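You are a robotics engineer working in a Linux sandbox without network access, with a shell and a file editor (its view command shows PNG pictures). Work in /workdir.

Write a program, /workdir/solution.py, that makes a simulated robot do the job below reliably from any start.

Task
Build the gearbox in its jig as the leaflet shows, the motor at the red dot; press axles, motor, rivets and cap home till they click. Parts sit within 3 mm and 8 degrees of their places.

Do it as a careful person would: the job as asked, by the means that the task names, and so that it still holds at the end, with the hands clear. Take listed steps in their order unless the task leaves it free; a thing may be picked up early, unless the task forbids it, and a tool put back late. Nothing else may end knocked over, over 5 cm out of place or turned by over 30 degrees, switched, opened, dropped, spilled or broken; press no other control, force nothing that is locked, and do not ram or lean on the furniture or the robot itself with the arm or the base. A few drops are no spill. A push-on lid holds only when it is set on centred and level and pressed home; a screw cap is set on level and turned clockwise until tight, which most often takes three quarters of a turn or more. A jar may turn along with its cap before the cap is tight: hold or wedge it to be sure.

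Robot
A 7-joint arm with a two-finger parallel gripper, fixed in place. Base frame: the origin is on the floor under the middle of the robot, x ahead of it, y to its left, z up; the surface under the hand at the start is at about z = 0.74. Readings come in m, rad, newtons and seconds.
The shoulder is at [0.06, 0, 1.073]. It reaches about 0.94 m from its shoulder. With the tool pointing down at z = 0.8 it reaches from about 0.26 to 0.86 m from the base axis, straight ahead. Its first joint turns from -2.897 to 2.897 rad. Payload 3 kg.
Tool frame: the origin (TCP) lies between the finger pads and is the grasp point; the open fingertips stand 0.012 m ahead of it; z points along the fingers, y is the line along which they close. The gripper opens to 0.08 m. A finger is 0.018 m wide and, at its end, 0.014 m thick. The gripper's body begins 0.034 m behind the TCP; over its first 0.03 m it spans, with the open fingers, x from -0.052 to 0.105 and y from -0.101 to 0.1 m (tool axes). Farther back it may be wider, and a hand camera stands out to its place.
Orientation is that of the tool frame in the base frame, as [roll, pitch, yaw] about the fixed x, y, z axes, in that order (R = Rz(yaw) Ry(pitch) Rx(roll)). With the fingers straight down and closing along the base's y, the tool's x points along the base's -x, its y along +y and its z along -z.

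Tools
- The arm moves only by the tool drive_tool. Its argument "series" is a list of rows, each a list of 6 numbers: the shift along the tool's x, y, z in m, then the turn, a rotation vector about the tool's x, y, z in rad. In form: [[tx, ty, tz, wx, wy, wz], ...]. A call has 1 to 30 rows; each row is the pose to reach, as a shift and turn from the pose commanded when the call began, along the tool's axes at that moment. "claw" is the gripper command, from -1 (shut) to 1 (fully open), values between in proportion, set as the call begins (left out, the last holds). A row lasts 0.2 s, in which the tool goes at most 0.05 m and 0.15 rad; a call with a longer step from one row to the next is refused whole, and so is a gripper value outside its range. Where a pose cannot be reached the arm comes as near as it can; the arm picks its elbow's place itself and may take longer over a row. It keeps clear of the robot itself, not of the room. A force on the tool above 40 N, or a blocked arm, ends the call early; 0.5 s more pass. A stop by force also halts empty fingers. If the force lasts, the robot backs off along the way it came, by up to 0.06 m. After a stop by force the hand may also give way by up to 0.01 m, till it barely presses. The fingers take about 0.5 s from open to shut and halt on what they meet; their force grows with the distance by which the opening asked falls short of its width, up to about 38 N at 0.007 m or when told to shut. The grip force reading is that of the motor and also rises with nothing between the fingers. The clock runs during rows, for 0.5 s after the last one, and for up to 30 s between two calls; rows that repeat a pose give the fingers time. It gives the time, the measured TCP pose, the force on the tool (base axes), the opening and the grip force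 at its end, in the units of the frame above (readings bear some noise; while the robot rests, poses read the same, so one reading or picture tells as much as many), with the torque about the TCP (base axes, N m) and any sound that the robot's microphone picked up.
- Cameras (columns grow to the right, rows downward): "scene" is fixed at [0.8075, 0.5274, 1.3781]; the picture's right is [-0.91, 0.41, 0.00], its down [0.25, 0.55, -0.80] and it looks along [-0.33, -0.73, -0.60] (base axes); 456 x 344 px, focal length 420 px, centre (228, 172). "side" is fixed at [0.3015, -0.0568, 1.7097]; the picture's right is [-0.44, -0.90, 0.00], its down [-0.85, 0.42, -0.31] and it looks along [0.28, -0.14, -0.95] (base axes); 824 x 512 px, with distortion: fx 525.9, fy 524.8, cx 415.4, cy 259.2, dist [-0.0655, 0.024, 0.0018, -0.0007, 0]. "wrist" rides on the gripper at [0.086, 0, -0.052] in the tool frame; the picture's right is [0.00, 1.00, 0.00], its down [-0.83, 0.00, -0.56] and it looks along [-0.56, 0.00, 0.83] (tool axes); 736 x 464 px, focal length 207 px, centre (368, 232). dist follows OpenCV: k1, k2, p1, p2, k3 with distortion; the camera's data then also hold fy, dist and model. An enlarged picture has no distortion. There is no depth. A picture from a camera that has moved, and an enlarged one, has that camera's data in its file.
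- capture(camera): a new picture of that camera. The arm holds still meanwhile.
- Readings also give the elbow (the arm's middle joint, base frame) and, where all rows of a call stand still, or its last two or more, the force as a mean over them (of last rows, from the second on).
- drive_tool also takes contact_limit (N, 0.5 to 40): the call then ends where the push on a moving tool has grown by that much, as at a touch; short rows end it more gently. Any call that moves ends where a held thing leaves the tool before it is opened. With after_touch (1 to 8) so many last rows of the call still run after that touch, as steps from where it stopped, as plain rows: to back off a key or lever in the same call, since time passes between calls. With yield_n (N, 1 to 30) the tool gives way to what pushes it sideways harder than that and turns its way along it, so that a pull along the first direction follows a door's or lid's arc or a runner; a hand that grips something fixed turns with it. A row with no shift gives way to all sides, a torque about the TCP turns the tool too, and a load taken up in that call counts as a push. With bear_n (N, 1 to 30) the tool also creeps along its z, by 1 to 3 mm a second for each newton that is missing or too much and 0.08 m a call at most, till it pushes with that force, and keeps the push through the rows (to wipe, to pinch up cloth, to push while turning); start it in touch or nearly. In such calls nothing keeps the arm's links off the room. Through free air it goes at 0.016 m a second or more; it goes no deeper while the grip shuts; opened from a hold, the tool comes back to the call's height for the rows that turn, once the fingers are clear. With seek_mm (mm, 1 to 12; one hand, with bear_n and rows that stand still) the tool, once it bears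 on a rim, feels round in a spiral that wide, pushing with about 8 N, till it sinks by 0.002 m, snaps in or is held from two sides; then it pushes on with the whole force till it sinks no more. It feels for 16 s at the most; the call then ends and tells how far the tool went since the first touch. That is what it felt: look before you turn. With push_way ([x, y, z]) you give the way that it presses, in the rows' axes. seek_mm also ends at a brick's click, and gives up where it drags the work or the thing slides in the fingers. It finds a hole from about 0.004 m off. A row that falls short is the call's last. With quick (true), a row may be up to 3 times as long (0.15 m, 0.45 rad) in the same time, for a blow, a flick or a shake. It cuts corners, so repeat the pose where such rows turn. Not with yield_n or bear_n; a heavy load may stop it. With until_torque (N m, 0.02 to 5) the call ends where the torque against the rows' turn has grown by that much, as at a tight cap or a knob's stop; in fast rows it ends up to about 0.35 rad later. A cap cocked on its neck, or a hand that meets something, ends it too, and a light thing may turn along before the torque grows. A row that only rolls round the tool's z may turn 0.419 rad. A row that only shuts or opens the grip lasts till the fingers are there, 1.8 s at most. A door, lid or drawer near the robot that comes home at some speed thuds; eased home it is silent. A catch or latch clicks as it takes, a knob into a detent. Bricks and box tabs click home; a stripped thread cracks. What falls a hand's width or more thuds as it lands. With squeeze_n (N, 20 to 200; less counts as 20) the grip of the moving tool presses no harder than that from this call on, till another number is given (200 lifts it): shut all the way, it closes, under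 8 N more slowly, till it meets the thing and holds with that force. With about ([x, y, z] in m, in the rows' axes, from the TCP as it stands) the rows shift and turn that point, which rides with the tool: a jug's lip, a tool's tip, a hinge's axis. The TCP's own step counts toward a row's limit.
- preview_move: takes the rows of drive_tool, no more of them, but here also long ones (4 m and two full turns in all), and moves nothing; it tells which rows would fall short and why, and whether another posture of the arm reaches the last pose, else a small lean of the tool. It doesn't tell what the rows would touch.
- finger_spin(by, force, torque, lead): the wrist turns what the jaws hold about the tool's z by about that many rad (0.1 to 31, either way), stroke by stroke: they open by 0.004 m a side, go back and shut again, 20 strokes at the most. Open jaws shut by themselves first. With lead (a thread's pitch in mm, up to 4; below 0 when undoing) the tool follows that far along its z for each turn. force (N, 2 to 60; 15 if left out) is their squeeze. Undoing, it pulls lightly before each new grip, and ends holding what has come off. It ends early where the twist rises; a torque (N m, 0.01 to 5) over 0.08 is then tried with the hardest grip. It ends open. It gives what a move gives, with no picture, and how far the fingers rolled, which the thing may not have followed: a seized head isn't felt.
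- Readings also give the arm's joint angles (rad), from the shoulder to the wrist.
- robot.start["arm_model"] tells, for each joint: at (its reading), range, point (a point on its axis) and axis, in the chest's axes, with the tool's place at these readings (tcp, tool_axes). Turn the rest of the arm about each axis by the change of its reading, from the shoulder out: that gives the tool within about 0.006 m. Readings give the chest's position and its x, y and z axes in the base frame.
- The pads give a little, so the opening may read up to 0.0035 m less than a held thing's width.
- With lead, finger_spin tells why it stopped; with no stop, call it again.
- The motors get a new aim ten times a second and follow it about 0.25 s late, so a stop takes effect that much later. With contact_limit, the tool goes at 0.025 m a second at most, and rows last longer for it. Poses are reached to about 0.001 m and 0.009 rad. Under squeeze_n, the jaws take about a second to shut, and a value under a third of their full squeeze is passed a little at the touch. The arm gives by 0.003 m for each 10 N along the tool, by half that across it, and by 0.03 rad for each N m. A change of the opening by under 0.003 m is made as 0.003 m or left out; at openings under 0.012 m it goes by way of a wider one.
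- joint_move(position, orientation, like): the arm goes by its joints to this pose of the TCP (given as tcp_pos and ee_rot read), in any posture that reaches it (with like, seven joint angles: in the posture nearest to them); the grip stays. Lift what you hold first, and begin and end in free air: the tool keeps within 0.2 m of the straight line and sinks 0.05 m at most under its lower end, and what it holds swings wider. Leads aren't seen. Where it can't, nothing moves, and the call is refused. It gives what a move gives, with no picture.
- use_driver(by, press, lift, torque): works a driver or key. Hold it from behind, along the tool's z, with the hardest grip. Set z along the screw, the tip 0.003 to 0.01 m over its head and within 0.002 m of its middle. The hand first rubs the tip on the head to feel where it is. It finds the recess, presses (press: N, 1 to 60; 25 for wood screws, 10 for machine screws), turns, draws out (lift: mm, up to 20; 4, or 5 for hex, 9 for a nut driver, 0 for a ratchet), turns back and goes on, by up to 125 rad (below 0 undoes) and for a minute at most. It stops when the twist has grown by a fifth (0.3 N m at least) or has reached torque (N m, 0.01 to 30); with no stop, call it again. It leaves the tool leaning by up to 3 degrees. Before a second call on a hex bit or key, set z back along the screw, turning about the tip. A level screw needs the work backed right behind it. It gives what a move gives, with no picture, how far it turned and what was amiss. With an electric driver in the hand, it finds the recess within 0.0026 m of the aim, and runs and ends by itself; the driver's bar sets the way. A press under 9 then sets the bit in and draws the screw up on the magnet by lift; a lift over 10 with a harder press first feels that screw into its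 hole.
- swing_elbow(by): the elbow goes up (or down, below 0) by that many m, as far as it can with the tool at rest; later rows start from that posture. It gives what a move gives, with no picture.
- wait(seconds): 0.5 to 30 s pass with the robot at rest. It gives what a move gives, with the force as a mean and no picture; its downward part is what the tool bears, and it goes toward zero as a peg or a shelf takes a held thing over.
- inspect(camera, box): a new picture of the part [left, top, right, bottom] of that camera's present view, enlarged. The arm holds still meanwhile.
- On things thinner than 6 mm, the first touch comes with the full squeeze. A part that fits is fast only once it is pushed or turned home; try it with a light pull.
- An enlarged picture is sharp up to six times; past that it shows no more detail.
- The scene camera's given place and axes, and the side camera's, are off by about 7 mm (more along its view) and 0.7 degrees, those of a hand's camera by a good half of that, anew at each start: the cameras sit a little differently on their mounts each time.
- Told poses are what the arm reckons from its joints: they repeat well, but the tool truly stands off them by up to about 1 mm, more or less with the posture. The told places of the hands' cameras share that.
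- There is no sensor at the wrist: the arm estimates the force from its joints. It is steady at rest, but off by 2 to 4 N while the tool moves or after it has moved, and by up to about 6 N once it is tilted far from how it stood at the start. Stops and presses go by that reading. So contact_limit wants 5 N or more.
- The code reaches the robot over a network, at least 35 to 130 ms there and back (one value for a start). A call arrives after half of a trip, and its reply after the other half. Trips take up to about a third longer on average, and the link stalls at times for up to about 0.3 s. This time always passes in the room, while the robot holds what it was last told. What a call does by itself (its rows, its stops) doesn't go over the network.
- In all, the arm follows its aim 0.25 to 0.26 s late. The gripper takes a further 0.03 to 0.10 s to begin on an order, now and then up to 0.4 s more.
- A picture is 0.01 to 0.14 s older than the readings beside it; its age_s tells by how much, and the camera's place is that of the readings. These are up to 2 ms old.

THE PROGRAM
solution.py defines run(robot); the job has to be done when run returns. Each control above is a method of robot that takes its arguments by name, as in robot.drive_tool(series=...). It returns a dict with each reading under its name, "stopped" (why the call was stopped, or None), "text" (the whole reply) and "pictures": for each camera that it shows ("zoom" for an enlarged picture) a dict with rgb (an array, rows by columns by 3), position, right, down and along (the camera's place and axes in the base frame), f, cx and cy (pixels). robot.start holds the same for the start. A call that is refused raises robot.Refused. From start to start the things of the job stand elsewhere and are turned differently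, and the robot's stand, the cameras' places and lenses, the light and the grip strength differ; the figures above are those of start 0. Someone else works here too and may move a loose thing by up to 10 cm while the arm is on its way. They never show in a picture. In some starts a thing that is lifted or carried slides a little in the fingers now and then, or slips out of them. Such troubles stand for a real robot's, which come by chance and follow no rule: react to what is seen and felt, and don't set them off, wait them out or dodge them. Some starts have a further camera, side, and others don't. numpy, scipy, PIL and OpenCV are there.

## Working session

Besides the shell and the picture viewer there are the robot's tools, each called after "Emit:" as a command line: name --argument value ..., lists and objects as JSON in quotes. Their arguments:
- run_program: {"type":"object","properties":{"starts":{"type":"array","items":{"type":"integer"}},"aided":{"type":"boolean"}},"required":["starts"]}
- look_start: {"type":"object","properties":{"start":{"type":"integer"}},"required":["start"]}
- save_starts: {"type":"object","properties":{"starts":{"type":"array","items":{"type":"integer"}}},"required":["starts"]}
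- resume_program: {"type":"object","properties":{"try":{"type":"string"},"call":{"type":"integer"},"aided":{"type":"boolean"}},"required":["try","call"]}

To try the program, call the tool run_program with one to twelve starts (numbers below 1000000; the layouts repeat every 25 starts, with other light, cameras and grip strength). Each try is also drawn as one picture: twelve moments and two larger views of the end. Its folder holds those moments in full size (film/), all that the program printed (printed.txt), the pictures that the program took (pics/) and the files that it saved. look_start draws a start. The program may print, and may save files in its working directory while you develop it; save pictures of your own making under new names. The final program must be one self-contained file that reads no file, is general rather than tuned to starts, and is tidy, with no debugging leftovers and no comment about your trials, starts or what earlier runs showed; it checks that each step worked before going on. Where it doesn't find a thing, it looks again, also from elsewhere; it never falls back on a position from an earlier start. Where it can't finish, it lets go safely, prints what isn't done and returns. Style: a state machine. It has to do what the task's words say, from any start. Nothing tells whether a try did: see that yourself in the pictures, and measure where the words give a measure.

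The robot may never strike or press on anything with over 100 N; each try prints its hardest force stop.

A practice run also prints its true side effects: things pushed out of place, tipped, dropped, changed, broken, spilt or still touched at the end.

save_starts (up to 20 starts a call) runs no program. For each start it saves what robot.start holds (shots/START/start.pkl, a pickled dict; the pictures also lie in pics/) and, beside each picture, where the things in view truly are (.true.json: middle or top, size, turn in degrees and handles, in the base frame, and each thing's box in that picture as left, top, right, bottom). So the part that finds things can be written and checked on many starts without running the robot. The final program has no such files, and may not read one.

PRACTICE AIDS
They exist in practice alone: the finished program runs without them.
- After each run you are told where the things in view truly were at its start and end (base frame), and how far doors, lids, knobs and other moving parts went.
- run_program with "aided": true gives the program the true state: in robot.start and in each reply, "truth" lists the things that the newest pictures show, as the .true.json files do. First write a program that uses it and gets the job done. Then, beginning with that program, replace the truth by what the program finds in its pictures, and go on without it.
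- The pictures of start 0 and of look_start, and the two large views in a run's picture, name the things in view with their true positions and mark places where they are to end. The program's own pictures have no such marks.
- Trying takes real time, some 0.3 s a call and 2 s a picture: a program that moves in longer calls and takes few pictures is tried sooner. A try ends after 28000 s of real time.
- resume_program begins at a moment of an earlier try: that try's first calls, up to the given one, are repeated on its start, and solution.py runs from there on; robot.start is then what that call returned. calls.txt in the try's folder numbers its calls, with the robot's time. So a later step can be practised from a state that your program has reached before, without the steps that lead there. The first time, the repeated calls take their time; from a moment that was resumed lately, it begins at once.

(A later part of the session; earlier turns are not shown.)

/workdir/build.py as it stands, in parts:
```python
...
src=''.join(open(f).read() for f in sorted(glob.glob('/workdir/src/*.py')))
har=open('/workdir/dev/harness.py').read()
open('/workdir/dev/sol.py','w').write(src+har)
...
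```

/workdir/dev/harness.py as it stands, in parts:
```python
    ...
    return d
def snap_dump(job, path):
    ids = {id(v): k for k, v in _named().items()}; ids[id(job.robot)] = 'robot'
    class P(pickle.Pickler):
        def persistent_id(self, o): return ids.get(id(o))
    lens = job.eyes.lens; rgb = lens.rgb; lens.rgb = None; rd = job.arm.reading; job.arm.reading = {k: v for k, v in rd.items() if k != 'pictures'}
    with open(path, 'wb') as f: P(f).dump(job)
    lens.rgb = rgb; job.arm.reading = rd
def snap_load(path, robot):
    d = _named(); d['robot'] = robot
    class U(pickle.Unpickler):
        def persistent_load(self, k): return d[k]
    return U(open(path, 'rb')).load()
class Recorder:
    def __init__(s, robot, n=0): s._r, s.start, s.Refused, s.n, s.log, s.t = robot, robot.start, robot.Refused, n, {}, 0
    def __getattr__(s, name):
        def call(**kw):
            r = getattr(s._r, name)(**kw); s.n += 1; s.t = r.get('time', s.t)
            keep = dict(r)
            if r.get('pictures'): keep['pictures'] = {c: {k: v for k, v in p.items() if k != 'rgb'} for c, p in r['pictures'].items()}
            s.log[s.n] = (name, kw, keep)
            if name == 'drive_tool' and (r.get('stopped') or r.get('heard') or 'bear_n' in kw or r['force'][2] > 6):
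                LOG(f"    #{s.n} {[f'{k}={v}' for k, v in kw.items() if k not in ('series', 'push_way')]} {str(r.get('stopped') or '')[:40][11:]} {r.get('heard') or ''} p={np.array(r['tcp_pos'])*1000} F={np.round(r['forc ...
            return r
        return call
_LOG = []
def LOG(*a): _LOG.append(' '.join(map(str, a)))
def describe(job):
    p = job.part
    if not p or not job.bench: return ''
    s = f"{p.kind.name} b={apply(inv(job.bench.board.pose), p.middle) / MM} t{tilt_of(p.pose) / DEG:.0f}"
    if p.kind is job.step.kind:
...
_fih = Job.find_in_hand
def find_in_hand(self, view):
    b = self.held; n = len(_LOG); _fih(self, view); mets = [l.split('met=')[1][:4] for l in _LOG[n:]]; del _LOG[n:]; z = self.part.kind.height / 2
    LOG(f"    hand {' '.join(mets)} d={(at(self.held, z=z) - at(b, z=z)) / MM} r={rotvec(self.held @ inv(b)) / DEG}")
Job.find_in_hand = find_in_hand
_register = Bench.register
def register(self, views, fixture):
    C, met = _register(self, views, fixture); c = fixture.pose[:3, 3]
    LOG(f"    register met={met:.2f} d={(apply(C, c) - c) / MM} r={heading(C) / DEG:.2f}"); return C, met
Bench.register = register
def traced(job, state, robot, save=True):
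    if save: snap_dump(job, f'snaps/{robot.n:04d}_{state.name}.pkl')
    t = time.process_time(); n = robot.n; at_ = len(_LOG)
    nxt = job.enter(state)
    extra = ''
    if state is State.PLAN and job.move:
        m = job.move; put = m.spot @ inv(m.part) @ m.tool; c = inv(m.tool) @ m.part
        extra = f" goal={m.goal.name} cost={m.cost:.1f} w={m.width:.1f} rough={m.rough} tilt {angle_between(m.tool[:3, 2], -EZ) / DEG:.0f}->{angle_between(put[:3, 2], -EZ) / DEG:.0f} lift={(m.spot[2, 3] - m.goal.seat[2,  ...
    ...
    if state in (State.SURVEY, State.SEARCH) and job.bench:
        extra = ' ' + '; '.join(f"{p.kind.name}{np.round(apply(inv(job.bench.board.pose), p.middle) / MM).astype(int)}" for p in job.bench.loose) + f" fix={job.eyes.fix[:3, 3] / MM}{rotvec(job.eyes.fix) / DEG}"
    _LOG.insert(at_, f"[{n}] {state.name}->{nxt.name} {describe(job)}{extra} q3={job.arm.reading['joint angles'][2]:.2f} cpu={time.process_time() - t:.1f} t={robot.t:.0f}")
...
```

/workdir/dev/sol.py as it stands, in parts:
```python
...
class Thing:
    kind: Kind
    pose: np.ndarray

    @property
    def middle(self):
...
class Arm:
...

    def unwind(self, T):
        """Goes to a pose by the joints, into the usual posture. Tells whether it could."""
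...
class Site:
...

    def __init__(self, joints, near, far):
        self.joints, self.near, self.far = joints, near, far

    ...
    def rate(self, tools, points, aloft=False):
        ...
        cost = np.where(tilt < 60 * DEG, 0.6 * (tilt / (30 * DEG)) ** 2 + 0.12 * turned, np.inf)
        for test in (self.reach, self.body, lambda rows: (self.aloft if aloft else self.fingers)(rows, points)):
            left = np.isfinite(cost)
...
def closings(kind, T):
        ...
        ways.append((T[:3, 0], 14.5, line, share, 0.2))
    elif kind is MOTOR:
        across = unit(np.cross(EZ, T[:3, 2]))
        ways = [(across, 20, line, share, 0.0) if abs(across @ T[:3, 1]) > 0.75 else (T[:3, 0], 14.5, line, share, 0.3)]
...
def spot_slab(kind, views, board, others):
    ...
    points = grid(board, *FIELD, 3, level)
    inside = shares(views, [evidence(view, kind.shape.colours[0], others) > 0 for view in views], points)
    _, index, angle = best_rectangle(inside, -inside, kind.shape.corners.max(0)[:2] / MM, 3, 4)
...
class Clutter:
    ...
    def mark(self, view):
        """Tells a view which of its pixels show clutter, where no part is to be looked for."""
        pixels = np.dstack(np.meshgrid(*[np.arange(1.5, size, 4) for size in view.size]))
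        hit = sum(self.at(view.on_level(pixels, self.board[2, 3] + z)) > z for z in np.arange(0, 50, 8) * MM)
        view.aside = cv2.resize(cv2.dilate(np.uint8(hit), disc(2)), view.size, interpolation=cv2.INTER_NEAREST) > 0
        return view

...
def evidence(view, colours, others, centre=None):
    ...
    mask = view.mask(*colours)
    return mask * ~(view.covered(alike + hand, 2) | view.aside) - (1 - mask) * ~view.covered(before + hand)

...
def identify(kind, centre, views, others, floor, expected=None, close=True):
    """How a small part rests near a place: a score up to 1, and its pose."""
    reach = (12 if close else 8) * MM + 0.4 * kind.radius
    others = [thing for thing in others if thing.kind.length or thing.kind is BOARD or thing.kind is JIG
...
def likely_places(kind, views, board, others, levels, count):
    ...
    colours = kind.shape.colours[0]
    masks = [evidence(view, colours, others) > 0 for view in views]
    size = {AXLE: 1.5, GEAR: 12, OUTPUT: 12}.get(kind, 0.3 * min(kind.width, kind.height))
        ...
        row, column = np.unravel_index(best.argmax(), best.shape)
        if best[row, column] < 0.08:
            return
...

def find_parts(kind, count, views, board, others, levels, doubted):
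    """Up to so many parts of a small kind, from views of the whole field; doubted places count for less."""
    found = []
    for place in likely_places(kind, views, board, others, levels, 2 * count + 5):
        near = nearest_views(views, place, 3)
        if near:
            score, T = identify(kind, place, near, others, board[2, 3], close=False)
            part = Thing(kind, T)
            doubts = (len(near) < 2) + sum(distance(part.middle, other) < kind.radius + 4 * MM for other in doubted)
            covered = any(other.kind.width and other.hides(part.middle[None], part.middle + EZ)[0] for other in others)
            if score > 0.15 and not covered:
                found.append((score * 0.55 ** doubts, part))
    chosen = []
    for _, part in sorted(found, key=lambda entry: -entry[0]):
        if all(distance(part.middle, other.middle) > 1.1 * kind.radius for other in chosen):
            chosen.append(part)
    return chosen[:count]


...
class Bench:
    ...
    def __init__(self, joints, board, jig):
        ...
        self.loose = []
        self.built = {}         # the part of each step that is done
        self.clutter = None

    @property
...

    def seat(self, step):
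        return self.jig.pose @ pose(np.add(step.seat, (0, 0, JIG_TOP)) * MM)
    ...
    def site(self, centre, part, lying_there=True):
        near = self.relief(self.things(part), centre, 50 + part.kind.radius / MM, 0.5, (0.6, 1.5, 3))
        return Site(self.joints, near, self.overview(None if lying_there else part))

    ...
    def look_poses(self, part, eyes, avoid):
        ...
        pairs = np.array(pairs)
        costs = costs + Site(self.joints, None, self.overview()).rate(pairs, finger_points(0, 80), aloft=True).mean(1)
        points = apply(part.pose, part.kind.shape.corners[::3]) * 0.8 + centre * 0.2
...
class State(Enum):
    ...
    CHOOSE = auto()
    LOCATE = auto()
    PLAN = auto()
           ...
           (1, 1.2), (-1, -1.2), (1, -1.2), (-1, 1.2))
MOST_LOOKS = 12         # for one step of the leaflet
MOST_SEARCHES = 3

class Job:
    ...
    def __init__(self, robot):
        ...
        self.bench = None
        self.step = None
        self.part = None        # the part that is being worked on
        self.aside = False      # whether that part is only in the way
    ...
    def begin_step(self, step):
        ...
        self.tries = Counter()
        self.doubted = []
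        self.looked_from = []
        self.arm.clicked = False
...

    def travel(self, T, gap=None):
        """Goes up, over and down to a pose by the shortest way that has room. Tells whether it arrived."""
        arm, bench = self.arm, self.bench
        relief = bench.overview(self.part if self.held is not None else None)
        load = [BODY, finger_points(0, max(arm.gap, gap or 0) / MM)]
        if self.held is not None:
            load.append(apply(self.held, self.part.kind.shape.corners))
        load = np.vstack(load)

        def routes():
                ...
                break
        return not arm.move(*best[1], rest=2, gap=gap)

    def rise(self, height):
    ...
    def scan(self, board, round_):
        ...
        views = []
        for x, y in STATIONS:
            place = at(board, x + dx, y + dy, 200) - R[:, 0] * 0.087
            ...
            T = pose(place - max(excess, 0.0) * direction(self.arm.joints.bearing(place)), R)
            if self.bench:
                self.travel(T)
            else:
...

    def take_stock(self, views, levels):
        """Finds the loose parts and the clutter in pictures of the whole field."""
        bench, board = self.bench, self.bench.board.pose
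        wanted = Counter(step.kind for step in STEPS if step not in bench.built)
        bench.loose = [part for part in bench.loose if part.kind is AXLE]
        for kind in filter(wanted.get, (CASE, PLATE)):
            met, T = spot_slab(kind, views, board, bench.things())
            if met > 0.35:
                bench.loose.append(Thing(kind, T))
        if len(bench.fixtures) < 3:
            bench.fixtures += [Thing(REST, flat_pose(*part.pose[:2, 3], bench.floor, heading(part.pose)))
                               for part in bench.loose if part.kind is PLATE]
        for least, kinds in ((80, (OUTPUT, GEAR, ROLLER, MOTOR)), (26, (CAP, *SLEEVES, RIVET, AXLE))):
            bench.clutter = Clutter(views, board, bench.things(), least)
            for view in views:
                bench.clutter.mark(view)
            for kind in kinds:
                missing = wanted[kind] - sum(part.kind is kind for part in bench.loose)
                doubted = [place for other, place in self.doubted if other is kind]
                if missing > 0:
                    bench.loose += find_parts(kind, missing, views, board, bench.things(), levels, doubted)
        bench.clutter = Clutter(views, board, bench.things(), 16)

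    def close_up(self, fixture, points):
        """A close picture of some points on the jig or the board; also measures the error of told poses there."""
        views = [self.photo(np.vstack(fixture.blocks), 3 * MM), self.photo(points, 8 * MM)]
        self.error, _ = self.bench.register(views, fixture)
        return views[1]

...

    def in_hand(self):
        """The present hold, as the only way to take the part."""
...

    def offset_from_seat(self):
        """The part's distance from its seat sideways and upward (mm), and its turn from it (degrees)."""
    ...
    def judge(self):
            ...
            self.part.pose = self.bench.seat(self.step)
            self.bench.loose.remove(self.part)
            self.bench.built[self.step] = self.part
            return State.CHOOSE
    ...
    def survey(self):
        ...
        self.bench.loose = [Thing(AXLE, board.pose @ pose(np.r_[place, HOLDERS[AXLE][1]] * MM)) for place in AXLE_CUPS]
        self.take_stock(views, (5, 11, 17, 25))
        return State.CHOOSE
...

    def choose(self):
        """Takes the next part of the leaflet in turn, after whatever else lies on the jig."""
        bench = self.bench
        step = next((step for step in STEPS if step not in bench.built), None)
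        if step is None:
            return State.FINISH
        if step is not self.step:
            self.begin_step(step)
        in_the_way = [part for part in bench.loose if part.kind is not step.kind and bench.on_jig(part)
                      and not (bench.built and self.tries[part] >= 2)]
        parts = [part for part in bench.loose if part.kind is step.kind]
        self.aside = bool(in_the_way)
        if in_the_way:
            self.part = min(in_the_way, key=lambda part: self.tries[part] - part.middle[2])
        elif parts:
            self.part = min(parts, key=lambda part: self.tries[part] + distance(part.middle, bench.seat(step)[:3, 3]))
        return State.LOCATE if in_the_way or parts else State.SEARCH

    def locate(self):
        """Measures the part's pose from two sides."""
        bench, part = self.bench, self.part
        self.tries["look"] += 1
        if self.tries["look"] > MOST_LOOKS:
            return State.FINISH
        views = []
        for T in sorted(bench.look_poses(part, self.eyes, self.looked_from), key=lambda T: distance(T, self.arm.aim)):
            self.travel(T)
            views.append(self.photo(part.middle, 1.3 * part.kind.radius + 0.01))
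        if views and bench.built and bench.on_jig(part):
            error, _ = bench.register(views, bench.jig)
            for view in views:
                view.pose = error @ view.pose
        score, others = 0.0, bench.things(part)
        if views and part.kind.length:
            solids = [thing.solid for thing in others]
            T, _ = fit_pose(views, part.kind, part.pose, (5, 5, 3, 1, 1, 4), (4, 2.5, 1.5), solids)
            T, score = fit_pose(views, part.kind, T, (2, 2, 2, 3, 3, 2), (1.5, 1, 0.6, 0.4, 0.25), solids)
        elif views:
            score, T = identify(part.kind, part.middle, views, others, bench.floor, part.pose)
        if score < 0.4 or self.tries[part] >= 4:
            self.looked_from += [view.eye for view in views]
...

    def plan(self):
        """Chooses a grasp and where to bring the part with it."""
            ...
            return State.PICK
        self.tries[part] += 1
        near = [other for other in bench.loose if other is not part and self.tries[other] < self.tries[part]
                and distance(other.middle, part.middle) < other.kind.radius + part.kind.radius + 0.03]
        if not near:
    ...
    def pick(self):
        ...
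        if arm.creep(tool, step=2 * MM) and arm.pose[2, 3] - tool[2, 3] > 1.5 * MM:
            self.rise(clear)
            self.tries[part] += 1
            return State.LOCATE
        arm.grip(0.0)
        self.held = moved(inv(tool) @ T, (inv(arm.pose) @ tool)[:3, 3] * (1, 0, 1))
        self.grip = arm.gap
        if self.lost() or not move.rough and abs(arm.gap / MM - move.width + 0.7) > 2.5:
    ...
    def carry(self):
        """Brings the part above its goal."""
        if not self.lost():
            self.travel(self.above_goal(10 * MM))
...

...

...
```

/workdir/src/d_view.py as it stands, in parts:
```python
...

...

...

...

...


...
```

```bash
cd /workdir; cat > /tmp/e4.py <<'EOF'
import sys; sys.path.insert(0,'/workdir/dev')
from ed import *
sub('d_view','''        self.aside = False
''','''        self.weight = np.float32(1)     # how much each pixel counts in the search for parts
''')
sub('d_view','''def sample(image, pixels):''','''    def unchanged(self, earlier, z):
        """Which pixels look as they did in an earlier view from the same place."""
        pixels = np.dstack(np.meshgrid(*map(np.arange, self.size)))
        then = sample(earlier.light, earlier.project(self.on_level(pixels, z)))
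        least, most = cv2.erode(then, disc(2)) / 1.25 - 0.004, cv2.dilate(then, disc(2)) * 1.25 + 0.004
        return cv2.erode(np.uint8(((self.light > least) & (self.light < most)).all(-1)), disc(1)) > 0


def sample(image, pixels):''')
sub('d_view','''- 1 - margin)).all(-1)


    def unchanged''','''- 1 - margin)).all(-1)

    def unchanged''')
sub('h_find','''        view.aside = cv2.resize(cv2.dilate(np.uint8(hit), disc(2)), view.size, interpolation=cv2.INTER_NEAREST) > 0
''','''        view.weight = np.float32(cv2.resize(cv2.dilate(np.uint8(hit), disc(2)), view.size) == 0)
''')
sub('h_find','''    return mask * ~(view.covered(alike + hand, 2) | view.aside) - (1 - mask)''','''    return mask * view.weight * ~view.covered(alike + hand, 2) - (1 - mask)''')
sub('h_find','''    reach = (12 if close else 8) * MM + 0.4 * kind.radius''','''    reach = 12 * MM + 0.4 * kind.radius if close else 6 * MM + 0.7 * kind.radius''')
sub('h_find','''masks = [evidence(view, colours, others) > 0 for view in views]''','''masks = [evidence(view, colours, others).clip(0) for view in views]
    pinions = [evidence(view, kind.shape.colours[-1], others).clip(0) for view in views if kind is MOTOR]''')
sub('h_find','''        if kind is MOTOR:
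            brass = shares(views, [evidence(view, kind.shape.colours[-1], others) > 0 for view in views], grid(board, *FIELD, 1.5, z))''','''        if pinions:
            brass = shares(views, pinions, grid(board, *FIELD, 1.5, z))''')
sub('h_find','if best[row, column] < 0.08:','if best[row, column] < 0.05:')
cut('h_find','def find_parts',None,'''def find_parts(kind, count, views, board, others, levels, doubted):
    """The likeliest parts of a small kind in views of the whole field, best first; doubted places count for less."""
    found = []
    for place in likely_places(kind, views, board, others, levels, 2 * count + 8):
        near = nearest_views(views, place, 3)
        if near:
            score, T = identify(kind, place, near, others, board[2, 3], close=False)
            middle = at(T, z=kind.height / 2)
            doubts = (len(near) < 2) + sum(distance(middle, other) < kind.radius + 4 * MM for other in doubted)
            covered = any(other.kind.width and other.hides(middle[None], middle + EZ)[0] for other in others)
            if score > 0.15 and not covered:
                found.append(Thing(kind, T, score * 0.55 ** doubts))
    chosen = []
    for part in sorted(found, key=lambda part: -part.score):
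        if all(distance(part.middle, other.middle) > 1.1 * kind.radius for other in chosen):
            chosen.append(part)
    return chosen
''')
sub('c_models','''    kind: Kind
    pose: np.ndarray
''','''    kind: Kind
    pose: np.ndarray
    score: float = 1.0      # how sure it is that it is there
''')
sub('i_bench','''        self.built = {} ''','''        self.spares = {}        # for each kind, the next likeliest places of a part
        self.built = {} ''')
cut('j_job','    def take_stock','    def close_up','''    def take_stock(self, views, levels):
        """Finds the loose parts and the clutter in pictures of the whole field. What is new in them counts most."""
        bench, board = self.bench, self.bench.board.pose
        wanted = Counter(step.kind for step in STEPS if step not in bench.built)
        bench.loose = [part for part in bench.loose if part.kind is AXLE and part.score > SURE]
        for kind in filter(wanted.get, (CASE, PLATE)):
            met, T = spot_slab(kind, views, board, bench.things())
            if met > 0.35:
                bench.loose.append(Thing(kind, T))
        if len(bench.fixtures) < 3:
            bench.fixtures += [Thing(REST, flat_pose(*part.pose[:2, 3], bench.floor, heading(part.pose)))
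                               for part in bench.loose if part.kind is PLATE]
        stale = [view is not old and distance(view.eye, old.eye) < 5 * MM and view.unchanged(old, bench.floor + 8 * MM)
                 for view, old in zip(views, self.first_views)]
        for least, kinds in ((80, (OUTPUT, GEAR, ROLLER)), (36, (CAP, *SLEEVES, MOTOR)), (26, (RIVET, AXLE))):
            bench.clutter = Clutter(views, board, bench.things(), least)
            for kind in kinds:
                missing = wanted[kind] - sum(part.kind is kind for part in bench.loose)
                doubted = [place for other, place in self.doubted if other is kind]
                for view, same in zip(views, stale):
                    bench.clutter.mark(view).weight *= 1 - 0.5 * same * (kind in self.mislaid)
                if missing > 0:
                    parts = find_parts(kind, missing, views, board, bench.things(), levels, doubted)
                    bench.loose += parts[:missing]
                    bench.spares[kind] = parts[missing:missing + 3]
        bench.clutter = Clutter(views, board, bench.things(), 16)

''')
sub('j_job','''        self.take_stock(views, (5, 11, 17, 25))''','''        self.first_views = views
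        self.take_stock(views, (5, 11, 17, 25))''')
sub('j_job','''        self.step = None
''','''        self.first_views = []   # of the whole field
        self.mislaid = set()    # the kinds of which a part has been dropped or has gone from its place
        self.step = None
''')
sub('j_job','MOST_LOOKS = 12 ','SURE = 0.5              # a part that scores less from afar may be something else\nMOST_LOOKS = 24 ')
sub('j_job','MOST_SEARCHES = 3','MOST_SEARCHES = 6')
h='/workdir/dev/harness.py'
sub(h,"ids[id(job.robot)] = 'robot'","ids[id(job.robot)] = 'robot'\n    if job.first_views:\n        ids[id(job.first_views)] = 'first_views'\n        if not os.path.exists('snaps/first.views'):\n            import copy; vs = [copy.copy(v) for v in job.first_views]\n            for v in vs: [v.__dict__.pop(k, 0) for k in ('light', 'labels')]; v.weight = np.float32(1); v.hand = []\n            pickle.dump([v.__dict__ for v in vs], open('snaps/first.views', 'wb'))")
sub(h,"d = _named(); d['robot'] = robot","d = _named(); d['robot'] = robot; f = os.path.dirname(path) + '/first.views'\n    if os.path.exists(f):\n        d['first_views'] = [View.__new__(View) for _ in range(9)]\n        for v, s in zip(d['first_views'], pickle.load(open(f, 'rb'))): v.__dict__.update(s)")
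sub(h,"    return U(open(path, 'rb')).load()","    job = U(open(path, 'rb')).load()\n    for o, k, v in ((job, 'first_views', []), (job, 'mislaid', set()), (job.bench, 'spares', {}), (job.bench, 'failed', [])):\n        if o and not hasattr(o, k): setattr(o, k, v)\n    return job")
sub(h,""".astype(int)}" for p in job.bench.loose)""",""".astype(int)}{f'{p.score:.2f}'[1:] if p.score < 1 else ''}" for p in job.bench.loose)""")
EOF
python /tmp/e4.py; python build.py; cd dev; cat > t32.py <<'EOF'
from t30 import *
sol._quiet[0]=1
def stock(run,n=None,mislaid=()):
    job,first=survey(run); b=job.bench
    if n: job,vs=survey(run,n); b=job.bench
    else: vs=first
    job.first_views=first; job.mislaid=set(mislaid); t=time.time()
    job.take_stock(vs,(2, 7, 12, 18, 25, 33, 41, 50) if n else (5,11,17,25))
    f=lambda p:f"{np.round(apply(inv(b.board.pose), p.middle) / MM).astype(int)}".replace('  ',' ')
    print(run,n,f'{time.time()-t:.0f}s',' '.join(f"{p.kind.name[:3]}{f(p) if p.score<.5 or p.kind in (MOTOR,AXLE) else ''}{p.score:.2f}" for p in b.loose if p.score<1),'| spare',' '.join(f'{k.name[:3]}{f(v[0]) if k in (MOTOR,AXLE) else ""}{v[0].score:.2f}' for k,v in b.spares.items() if v))
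    return job,vs
if __name__=='__main__':
    for s in (0,1,2,5,8,11): stock(f'020_start{s}')
    job,vs=stock('020_start1',140,[AXLE])
    tile([np.uint8(v.rgb[:,:,::-1]*np.where(v.unchanged(o,job.bench.floor+.008),.4,1)[...,None]) for v,o in list(zip(vs,job.first_views))[2:6]],2)
EOF
python t32.py
```

```text
020_start0 None 16s out0.95 whi0.83 whi0.82 whi0.81 rol0.94 cap1.00 red0.87 yel0.87 blu0.99 mot[-167 -63  15]0.36 riv0.56 riv0.55 riv0.55 riv[ 63 104  5]0.48 | spare whi0.27 blu0.34 riv0.20
020_start1 None 16s out0.90 whi0.73 whi0.72 whi0.65 rol0.94 yel[-71 -32 12]0.49 blu0.92 mot[-211  39  8]0.57 riv0.63 riv0.56 riv0.54 riv[-147 -90  5]0.49 | spare whi0.28 cap0.32 red0.49 riv0.27
020_start2 None 15s out0.88 whi0.83 whi0.83 whi0.82 rol0.94 red0.94 yel0.69 blu0.97 mot[-179 -31  10]0.59 riv[208 -25  6]0.48 riv[-94 -36 12]0.34 riv[131 -68 11]0.33 riv[-44 -14 12]0.19 | spare whi0.21 cap0.49
020_start5 None 14s out0.95 whi0.86 whi0.85 whi0.84 rol0.96 red0.99 yel0.72 blu0.98 mot[-107  -9  15]0.46 riv0.79 riv0.52 riv0.52 riv[ -65 -319  5]0.49 | spare whi0.17 rol0.32
020_start8 None 14s out0.91 whi0.84 whi0.83 whi0.83 rol0.82 yel0.96 blu0.96 mot[ -10 -344  23]0.35 riv0.62 riv0.55 riv0.53 riv[ -35 -169  5]0.45 | spare yel0.26 blu0.41 mot[-196 -99  17]0.33
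020_start11 None 15s out0.88 whi0.72 whi0.72 whi0.70 rol0.99 cap0.97 red0.99 yel0.86 blu0.90 mot[-208  -6  8]0.50 riv0.62 riv0.57 riv[69 99 9]0.48 riv[-63 -5 11]0.33 | spare whi0.16 cap0.27 red0.40 yel0.41 mot[-230 -303  23]0.20
020_start1 140 21s out0.90 whi0.75 whi0.75 whi0.73 red0.99 yel0.58 blu0.95 mot[-211  38  8]0.66 riv0.58 riv0.53 riv[-147 -90  5]0.47 riv[-292 -202  5]0.47 axl[-425 -14  7]0.58 | spare whi0.32 cap0.39 red0.42 mot[-448  64  16]0.13 axl[ 120 -108  13]0.58
```

View /workdir/m.png

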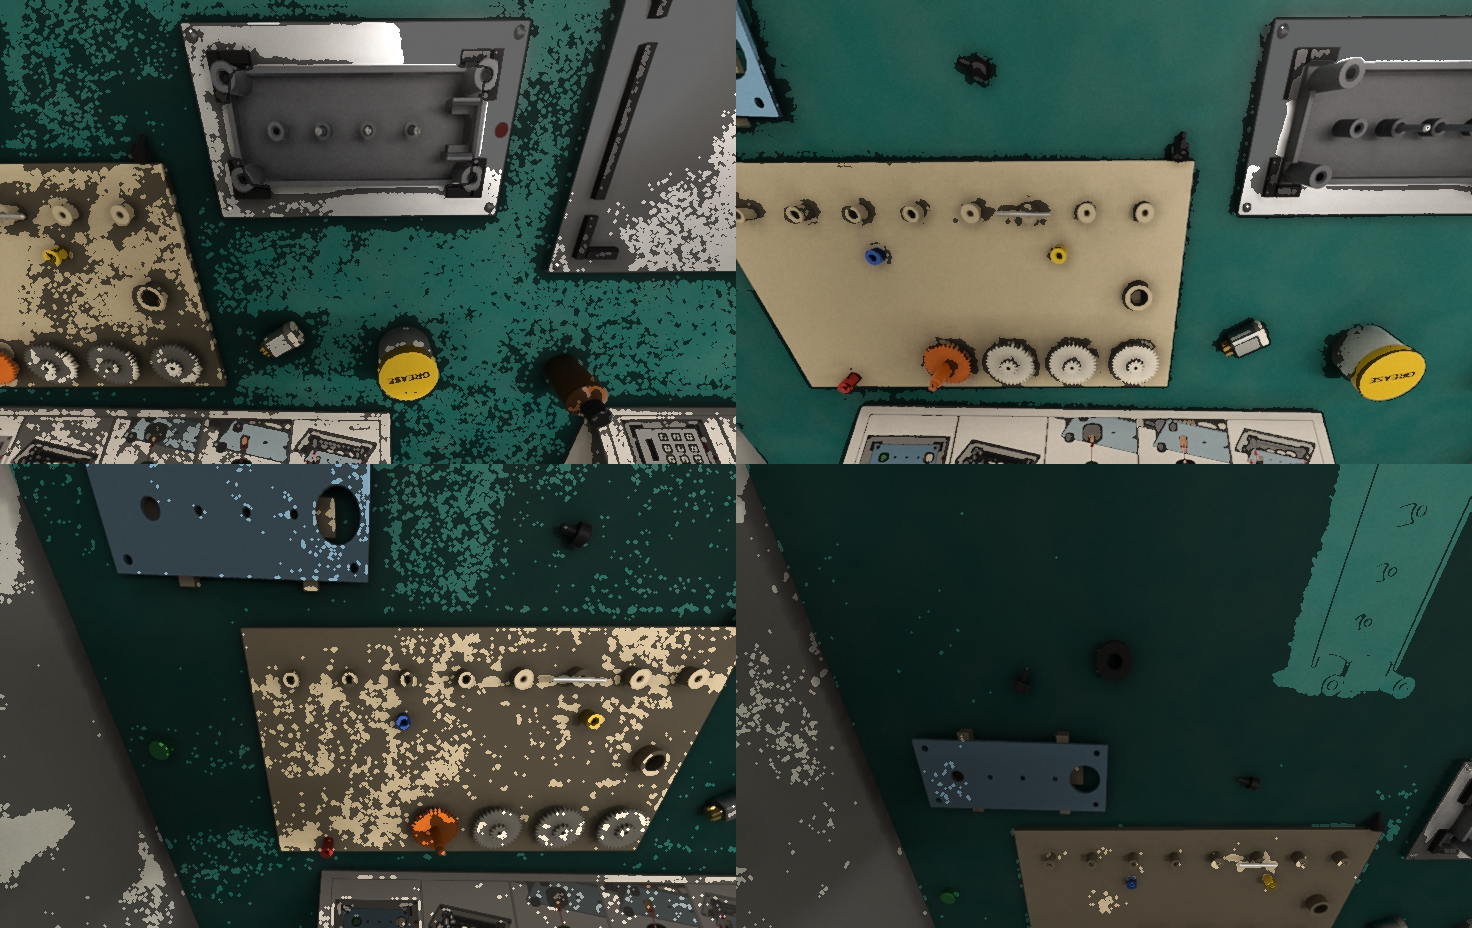

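```bash
cd /workdir; cat > /tmp/e5.py <<'EOF'
import sys; sys.path.insert(0,'/workdir/dev')
from ed import *
sub('d_view','''        least, most =''','''        then *= np.median(self.light[::4, ::4] / (then[::4, ::4] + 1e-4), axis=(0, 1))
        least, most =''')
sub('h_find','''            if score > 0.15 and not covered:
                found.append(Thing(kind, T, score * 0.55 ** doubts))''','''            axis = apply(T, np.outer(np.linspace(0, kind.height * MM, 7), EZ))[None]
            weight = np.mean([sample(view.weight, view.project(axis)) for view in near])
            if score > 0.15 and not covered:
                found.append(Thing(kind, T, min(score, 0.99) * weight * 0.55 ** doubts))''')
EOF
python /tmp/e5.py; python build.py; cd dev; cat > t33.py <<'EOF'
from t32 import *
for n in (140,162):
    job,vs=stock('020_start1',n,[AXLE]); b=job.bench; print([(np.round(apply(inv(b.board.pose), p.middle) / MM),round(p.score,2)) for p in b.spares[AXLE]])
job,vs=stock('020_start11');job,vs=stock('020_start8')
EOF
python t33.py
```

```text
020_start1 140 21s out0.90 whi0.75 whi0.75 whi0.73 rol0.99 cap0.99 red0.99 yel0.58 blu0.95 mot[-211  38  8]0.66 riv0.58 riv0.53 riv[-147 -90  5]0.47 riv[-292 -202  5]0.47 axl[ 120 -108  13]0.58 | spare whi0.32 cap0.39 red0.42 mot[-448  64  16]0.13 axl[ 187 -167  12]0.56
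[(array([ 187., -167.,   12.]), np.float64(0.56)), (array([ 119., -165.,   12.]), np.float64(0.53)), (array([ 187., -112.,   15.]), np.float64(0.5))]
020_start1 162 21s out0.74 whi0.77 whi0.75 whi0.73 rol0.89 cap[223 -15 10]0.00 red0.99 yel0.69 blu0.94 mot[-211  38  8]0.66 riv0.71 riv0.66 riv0.55 riv0.55 axl[ 124 -109  13]0.52 | spare whi0.24 rol0.31 cap0.00 red0.61 blu0.49 mot[166 250 63]0.16 riv0.34 axl[-58 -42 19]0.41
[(array([-58., -42.,  19.]), np.float64(0.41)), (array([ 191., -112.,   13.]), np.float64(0.31)), (array([ 61., -26.,  11.]), np.float64(0.3))]
020_start11 None 15s out0.88 whi0.72 whi0.72 whi0.70 rol0.99 cap0.97 red0.99 yel0.86 blu0.90 mot[-208  -6  8]0.50 riv0.62 riv0.57 riv[69 99 9]0.34 riv[-63 -5 11]0.33 | spare whi0.16 cap0.27 red0.40 yel0.41 mot[-230 -303  23]0.20
020_start8 None 14s out0.91 whi0.84 whi0.83 whi0.83 rol0.82 cap0.99 red0.99 yel0.96 blu0.96 mot[ -10 -344  23]0.35 riv0.62 riv0.55 riv0.53 riv[ -35 -169  5]0.45 | spare yel0.26 blu0.41 mot[-196 -99  17]0.33
```

```bash
cd /workdir; cat > /tmp/e6.py <<'EOF'
import sys; sys.path.insert(0,'/workdir/dev')
from ed import *
sub('h_find','''        view.weight = np.float32(cv2.resize(cv2.dilate(np.uint8(hit), disc(2)), view.size) == 0)
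''','''        view.weight = 1 - 0.65 * np.float32(cv2.resize(cv2.dilate(np.uint8(hit), disc(2)), view.size) > 0)
''')
sub('h_find','where no part is to be looked for','where a part is unlikely')
sub('h_find','''evidence(view, kind.shape.colours[0], others) > 0 for view''','''evidence(view, kind.shape.colours[0], others).clip(0) for view''')
sub('j_job','distance(view.eye, old.eye) < 5 * MM','distance(view.eye, old.eye) < 25 * MM')
cut('j_job','        for x, y in STATIONS:','    def take_stock','''        for i, (x, y) in enumerate(STATIONS):
            place = at(board, x + dx, y + dy, 200) - R[:, 0] * 0.087
            excess = distance(place[:2], self.arm.joints.shoulder[:2]) - 0.76
            T = pose(place - max(excess, 0.0) * direction(self.arm.joints.bearing(place)), R)
            if self.bench:
                self.travel(T if yaw else self.first_views[i].tool)
            else:
                self.arm.move(T, rest=2)
            views.append(self.eyes.look_down())
        return views

''')
sub('j_job','''        wanted = Counter(step.kind for step in STEPS if step not in bench.built)
        bench.loose = [part''','''        self.views, wanted = views, bench.wanted()
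        bench.loose = [part''')
sub('j_job','''        self.first_views = []   # of the whole field
''','''        self.first_views = []   # of the whole field
        self.views = []         # the latest such
        self.doubted = []       # kinds and places at which a part was not found or could not be taken
''')
sub('j_job','''        self.doubted = []
        self.looked_from''','''        self.looked_from''')
sub('i_bench','''    def seat(self, step):''','''    def wanted(self):
        return Counter(step.kind for step in STEPS if step not in self.built)

    def seat(self, step):''')
cut('j_job','    def choose(self)','    def plan(self)','''    def choose(self):
        """Takes the next part of the leaflet in turn, after whatever else lies on the jig.

        Before the first step it makes sure of every part, so that none is an unknown obstacle.
        """
        bench = self.bench
        step = next((step for step in STEPS if step not in bench.built), None)
        if step is None:
            return State.FINISH
        if step is not self.step:
            self.begin_step(step)
        unsure = [part for part in bench.loose if part.score < SURE and not bench.built]
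        in_the_way = [part for part in bench.loose if part.kind is not step.kind and bench.on_jig(part)
                      and not (bench.built and self.tries[part] >= 2)]
        parts = [part for part in bench.loose if part.kind is step.kind]
        self.aside = bool(in_the_way)
        if unsure:
            self.part = min(unsure, key=lambda part: distance(part.middle, self.arm.aim[:3, 3]))
            return State.VERIFY
        if not bench.built and len(bench.loose) < len(STEPS) and self.tries["search"] < 2:
            return State.SEARCH
        if in_the_way:
            self.part = min(in_the_way, key=lambda part: self.tries[part] - part.middle[2])
        elif parts:
            self.part = min(parts, key=lambda part: self.tries[part] + distance(part.middle, bench.seat(step)[:3, 3]))
        return State.LOCATE if in_the_way or parts else State.SEARCH

    def verify(self):
        """Looks closely at what may or may not be a part."""
        if not self.measure():
            self.give_up_place()
        return State.CHOOSE

    def locate(self):
        """Measures the part's pose before it is taken."""
        self.tries["look"] += 1
        if self.tries["look"] > MOST_LOOKS:
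            return State.FINISH
        if self.tries[self.part] < 4 and self.measure():
            return self.judge()
        if self.part.score > SURE:
            self.mislaid.add(self.part.kind)
        return State.CHOOSE if self.give_up_place() else State.SEARCH

''')
sub('j_job','''    def close_up(self''','''    def measure(self):
        """Looks at the part from two sides and corrects its pose. Tells whether it is there."""
        bench, part = self.bench, self.part
        views = []
        for T in sorted(bench.look_poses(part, self.eyes, self.looked_from), key=lambda T: distance(T, self.arm.aim)):
            self.travel(T)
            views.append(self.photo(part.middle, 1.3 * part.kind.radius + 0.01))
        if not views:
            return False
        if bench.built and bench.on_jig(part):
            error, _ = bench.register(views, bench.jig)
            for view in views:
                view.pose = error @ view.pose
        if part.kind.length:
            solids = [thing.solid for thing in bench.things(part)]
            T, _ = fit_pose(views, part.kind, part.pose, (5, 5, 3, 1, 1, 4), (4, 2.5, 1.5), solids)
            T, score = fit_pose(views, part.kind, T, (2, 2, 2, 3, 3, 2), (1.5, 1, 0.6, 0.4, 0.25), solids)
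        else:
            score, T = identify(part.kind, part.middle, views, bench.things(part), bench.floor, part.pose)
        if score < 0.5 - 0.015 * self.tries["search"]:
            self.looked_from += [view.eye for view in views]
            return False
        part.pose, part.score = T, 1.0
        return True

    def give_up_place(self):
        """Forgets where the part was thought to be. Tells whether the latest search has another place for it."""
        bench, part = self.bench, self.part
        self.doubted.append((part.kind, part.middle))
        bench.loose.remove(part)
        if not bench.spares.get(part.kind):
            return False
        bench.loose.append(bench.spares[part.kind].pop(0))
        bench.clutter = Clutter(self.views, bench.board.pose, bench.things(), 16)
        return True

    def close_up(self''')
sub('j_job','''    LOCATE = auto()''','''    VERIFY = auto()
    LOCATE = auto()''')
sub('j_job','''        arm.grip(0.0)
''','''        arm.grip(0.0)
        self.bench.spares.clear()
''')
sub('j_job','''        self.bench.loose.remove(self.part)
        self.rise(30 * MM)''','''        self.mislaid.add(self.part.kind)
        self.bench.loose.remove(self.part)
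        self.rise(30 * MM)''')
# posture
sub('j_job','''        arm, bench = self.arm, self.bench
        relief = bench.overview(self.part if''','''        arm, bench = self.arm, self.bench
        if arm.contorted:
            self.straighten()
        relief = bench.overview(self.part if''')
sub('j_job','''    def travel(self, T, gap=None):''','''    def travel(self, T, gap=None, again=True):''')
sub('j_job','''        return not arm.move(*best[1], rest=2, gap=gap)
''','''        stopped = arm.move(*best[1], rest=2, gap=gap)
        if stopped and again:
            self.straighten()
            return self.travel(T, gap, False)
        if stopped:
            bench.failed.append(T)
        return not stopped

    def straighten(self):
        """Takes the arm back to its usual posture, high above the middle of the field."""
        arm, bench = self.arm, self.bench
        bearing = arm.joints.bearing(at(bench.board.pose, -100, -200))
        hub = (arm.joints.shoulder + 0.55 * direction(bearing)) * (1, 1, 0) + (bench.floor + 0.22) * EZ
        risen = nudged(arm.aim, np.r_[0, 0, max(bench.floor + 0.17 - arm.aim[2, 3], 0.03), arm.wrist_bend])
        arm.move(risen, speed=0.02)
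        arm.move(pose(hub, arm.aim[:3, :3]))
        arm.unwind(pose(hub, tool_axes(bearing)))
''')
sub('e_arm','''    def unwind(self''','''    @property
    def wrist_bend(self):
        """The turn of the tool that would straighten a wrist which is bent backward."""
        q = np.array([self.reading["joint angles"]])
        return self.joints.forward(q)[3][0, 5] * max(-q[0, 5], 0.0)

    def unwind(self''')
sub('i_bench','''        self.clutter = None
''','''        self.failed = []        # poses that the tool did not get to
        self.clutter = None
''')
sub('i_bench','Site(self.joints, near, self.overview(None if lying_there else part))','Site(self.joints, near, self.overview(None if lying_there else part), self.failed)')
sub('i_bench','Site(self.joints, None, self.overview())','Site(self.joints, None, self.overview(), self.failed)')
sub('f_plan','''    def __init__(self, joints, near, far):
        self.joints, self.near, self.far = joints, near, far''','''    def __init__(self, joints, near, far, failed):
        self.joints, self.near, self.far, self.failed = joints, near, far, failed''')
sub('f_plan','''        for test in (self.reach''','''        for T in self.failed:
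            near = np.linalg.norm(tools[:, :3, 3] - T[:3, 3], axis=1) < 0.045
            cost += 2.5 * near * ((tools[:, :3, :3] * T[:3, :3]).sum((1, 2)) > 1 + 2 * math.cos(20 * DEG))
        for test in (self.reach''')
sub('j_job','''            self.rise(clear)
            self.tries[part] += 1
            return State.LOCATE
        arm.grip''','''            self.rise(clear)
            self.tries[part] += 1
            self.bench.failed.append(tool)
            return State.LOCATE
        arm.grip''')
sub('j_job','''            self.tries[part] += 1
            return State.SEARCH
        view =''','''            self.tries[part] += 1
            return State.LOCATE
        view =''')
cut('j_job','        if not self.lost():\n            self.travel(self.above_goal','    def align','''        arrived = not self.lost() and self.travel(self.above_goal(10 * MM))
        if self.lost():
            return self.dropped()
        if not arrived:
            return State.WITHDRAW
        return State.ALIGN if self.move.goal.entry else State.INSERT

''')
sub('j_job','''        self.rise(20 * MM)
        ways = self.in_hand()''','''        self.tries["withdraw"] += 1
        self.rise(20 * MM)
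        ways = self.in_hand()''')
sub('j_job','return State.CARRY if self.move else State.FINISH','return State.CARRY if self.move and self.tries["withdraw"] < MOST_LOOKS else State.FINISH')
sub('j_job','''        if self.bench:
            self.travel(pose(self.bench.free_spot() + 0.22''','''        if self.held is not None:
            self.set_down()
        if self.bench:
            self.travel(pose(self.bench.free_spot() + 0.22''')
sub('j_job','''    def offset_from_seat''','''    def set_down(self):
        """Lowers what is held onto a free spot till it touches, and lets go."""
        arm = self.arm
        spot = pose(self.bench.free_spot(self.part), tool_axes(yaw_and_lean(arm.aim)[0]))
        self.travel(moved(spot, 0.07 * EZ))
        arm.creep(moved(arm.aim, EZ * (spot[2, 3] + 13 * MM - arm.aim[2, 3])), 7, 1.5 * MM)
        arm.grip(self.grip + OPENING * MM)
        self.held = None
        self.rise(50 * MM)

    def offset_from_seat''')
# slides
cut('j_job','    def find_in_hand','    def in_hand','''    def find_in_hand(self, view):
        """Measures how the part sits between the fingers; it may have slid down in them, or swung about them."""
        kind, T, axes = self.part.kind, view.tool @ self.held, frame_along(-EZ, view.tool[:3, 0])
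        found = fit_pose([view], kind, T, (0.5, 0.3, 0.25, 0.5, 1, 0.5), (0.8, 0.5, 0.35, 0.25, 0.15), axes=axes)
        pads, loose = pose(at(view.tool, z=6)), (0.7, 0.3, 1.5, 0.7, 4, 0.7)
        swings = (0, 8, -8, 16, -16, 24, -24, 32, -32) if found[1] < 0.7 else (0,)
        starts = [moved(pads @ pose(R=rot(axes[:, 1] * swing * DEG)) @ inv(pads) @ T, -EZ * depth * MM)
                  for swing in swings for depth in (0, 2.5, 5, 8)]
        plain = replace(kind, toothed=None, pitch=0)
        rough = sorted((fit_pose([view], plain, start, loose, (1.2, 0.8, 0.5), axes=axes) for start in starts), key=second)
        slid = max((fit_pose([view], kind, start, loose, (0.6, 0.35, 0.25, 0.15), axes=axes) for start, _ in rough[-3:]), key=second)
        T, met = slid if slid[1] > found[1] + 0.08 else found
        if met > 0.3:
            self.held = inv(view.tool) @ T

''')
sub('j_job','''        following = self.judge() if met > 0.4 else State.LOCATE''','''        following = self.judge() if met > 0.6 else State.LOCATE''')
sub('j_job','if kind is PLATE or other.seat[:2] == step.seat[:2]:','if kind is PLATE or abs(other.seat[0] - step.seat[0]) < (24 if kind is MOTOR else 1):')
h='/workdir/dev/harness.py'
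cut(h,"def snap_dump","class Recorder",'''def snap_dump(job, path):
    import copy
    ids = {id(v): k for k, v in _named().items()}; ids[id(job.robot)] = 'robot'
    for views in (job.first_views, job.views):
        if views:
            if not hasattr(views[0], 'file'):
                views[0].file = os.path.basename(path)[:4] + '.views'; vs = [copy.copy(v) for v in views]
                for v in vs: [v.__dict__.pop(k, 0) for k in ('light', 'labels')]; v.weight = np.float32(1); v.hand = []; v.rgb = cv2.imencode('.png', v.rgb)[1]
                pickle.dump([v.__dict__ for v in vs], open('snaps/' + views[0].file, 'wb')); views[0].file = os.path.abspath('snaps/' + views[0].file)
            ids[id(views)] = views[0].file
    class P(pickle.Pickler):
        def persistent_id(self, o): return ids.get(id(o))
    lens = job.eyes.lens; rgb = lens.rgb; lens.rgb = None; rd = job.arm.reading; job.arm.reading = {k: v for k, v in rd.items() if k != 'pictures'}
    with open(path, 'wb') as f: P(f).dump(job)
    lens.rgb = rgb; job.arm.reading = rd
def snap_load(path, robot):
    d = _named(); d['robot'] = robot
    class U(pickle.Unpickler):
        def persistent_load(self, k):
            if k not in d:
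                d[k] = [View.__new__(View) for _ in range(9)]; f = os.path.dirname(path) + '/' + os.path.basename(k)
                f = f if os.path.exists(f) else max(__import__('glob').glob(os.path.dirname(path) + '/../../*' + os.path.dirname(path)[:-6].split('_')[-1] + '/snaps/' + os.path.basename(k)))
                for v, s in zip(d[k], pickle.load(open(f, 'rb'))): v.__dict__.update(s); v.rgb = cv2.imdecode(v.rgb, 1)
                d[k][0].__dict__.pop('file', 0)
            return d[k]
    job = U(open(path, 'rb')).load()
    for o, k, v in ((job, 'first_views', []), (job, 'views', []), (job, 'mislaid', set()), (job.bench, 'spares', {}), (job.bench, 'failed', [])):
        if o and not hasattr(o, k): setattr(o, k, v)
    return job
''')
sub(h,"""if name == 'drive_tool' and (r.get""","""if name == 'joint_move': LOG(f"    #{s.n} joint_move {r.get('stopped')} q={np.array(r['joint angles'])}")
            if name == 'drive_tool' and (r.get""")
EOF
python /tmp/e6.py; python build.py; cd dev; python t33.py; grep -n "red sleeve" ../runs/020_start11/trace.txt | cut -c1-150 | tail -8
```

```text
020_start1 140 21s out0.90 whi0.75 whi0.75 whi0.73 rol0.99 cap0.99 red0.99 yel0.58 blu0.95 mot[-211  38  8]0.66 riv0.58 riv0.53 riv[-147 -90  5]0.47 riv[-292 -202  5]0.47 axl[-56 -42 19]0.21 | spare whi0.32 cap0.39 red0.42 mot[-448  64  16]0.12 axl[ 188 -112  15]0.18
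[(array([ 188., -112.,   15.]), np.float64(0.18)), (array([-426.,  -18.,    7.]), np.float64(0.09))]
020_start1 162 21s out0.78 whi0.77 whi0.74 whi0.73 rol0.89 cap[223 -15 10]0.11 red0.99 yel0.69 blu0.94 mot[-211  38  8]0.66 riv0.71 riv0.66 riv0.55 riv0.55 axl[ 124 -109  13]0.52 | spare whi0.24 rol0.31 cap0.10 red0.61 blu0.49 mot[-424  50  55]0.12 riv0.34 axl[-408 -103  14]0.43
[(array([-408., -103.,   14.]), np.float64(0.43)), (array([-58., -42.,  19.]), np.float64(0.41)), (array([ 191., -112.,   13.]), np.float64(0.31))]
020_start11 None 14s out0.88 whi0.72 whi0.72 whi0.70 rol0.99 cap0.97 red0.99 yel0.86 blu0.90 mot[-208  -6  8]0.50 riv0.62 riv0.57 riv[69 99 9]0.41 riv[-63 -5 11]0.33 | spare whi0.16 cap0.27 red0.40 yel0.41 mot[-230 -303  23]0.20 riv0.07
020_start8 None 14s out0.91 whi0.84 whi0.83 whi0.83 rol0.82 cap0.99 red0.99 yel0.96 blu0.96 mot[ -10 -344  23]0.35 riv0.62 riv0.55 riv0.53 riv[ -35 -169  5]0.45 | spare yel0.26 blu0.41 mot[-196 -99  17]0.33 riv0.08
308:[358] PLAN->CHOOSE red sleeve b=[188.04 107.01   8.65] t0 q3=-0.06 cpu=0.8 t=571
309:[358] CHOOSE->LOCATE red sleeve b=[188.04 107.01   8.65] t0 q3=-0.06 cpu=0.0 t=571
310:[358] LOCATE->PLAN red sleeve b=[187.91 107.     8.79] t0 q3=0.02 cpu=0.6 t=576
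311:    identify red sleeve score=0.93 d=[-0.01  0.13  0.15] tilt=0
312:[362] PLAN->CHOOSE red sleeve b=[187.91 107.     8.79] t0 q3=0.02 cpu=0.8 t=576
313:[362] CHOOSE->LOCATE red sleeve b=[187.91 107.     8.79] t0 q3=0.02 cpu=0.0 t=576
314:[362] LOCATE->SEARCH red sleeve b=[187.91 107.     8.79] t0 q3=-0.07 cpu=0.6 t=582
315:    identify red sleeve score=0.93 d=[ 0.07 -0.16 -0.09] tilt=0
```

```bash
cd /workdir/dev; cat > t34.py <<'EOF'
from t32 import *
job,first=survey('020_start1'); job,vs=survey('020_start1',140); b=job.bench; B=b.board.pose
others=[t for t in b.things() if t.kind is not AXLE or t in b.built.values()]
for v,o in zip(vs,first): v.weight=v.weight*(1-.5*v.unchanged(o,b.floor+.008)); print(round(distance(v.eye,o.eye)*1000),end=' ')
ims=[]
for pl in list(likely_places(AXLE,vs,B,others,(2, 7, 12, 18, 25, 33, 41, 50),10))[:3]:
    near=nearest_views(vs,pl,3); s,T=sol._identify(AXLE,pl,near,others,b.floor,close=False); print(np.round(apply(inv(B),pl)*1000),s,apply(inv(B),at(T,z=16.5))*1000,(inv(B)@T)[:3,2])
    for v in near:
        im=draw(v,AXLE,T,s,[],''); c=v.project(pl); k=int(v.f*.04/distance(v.eye,pl)); ims.append(cv2.resize(cv2.getRectSubPix(im,(2*k,2*k),tuple(map(float,c))),(300,300)))
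        e=evidence(v,('pale',),others,pl); ims.append(cv2.resize(cv2.getRectSubPix(np.uint8(np.dstack([e]*3)*120+128),(2*k,2*k),tuple(map(float,c))),(300,300)))
tile(ims[:12],6)
EOF
python t34.py
```

```text
9 7 7 7 8 9 8 8 9 [-52. -58.  18.] 0.3592188283801079 [-56.413 -41.866  18.978] [-0.259  0.966  0.   ]Traceback (most recent call last):
  File "/workdir/dev/t34.py", line 7, in <module>
    near=nearest_views(vs,pl,3); s,T=sol._identify(AXLE,pl,near,others,b.floor,close=False); print(np.round(apply(inv(B),pl)*1000),s,apply(inv(B),at(T,z=16.5))*1000,(inv(B)@T)[:3,2])
                                     ~~~~~~~~~~~~~^^^^^^^^^^^^^^^^^^^^^^^^^^^^^^^^^^^^^^^^^
  File "/workdir/dev/sol.py", line 1396, in identify
    steps = np.arange(-reach, reach, patches[0].cell * 1.5)
                                     ~~~~~~~^^^
IndexError: list index out of range
```

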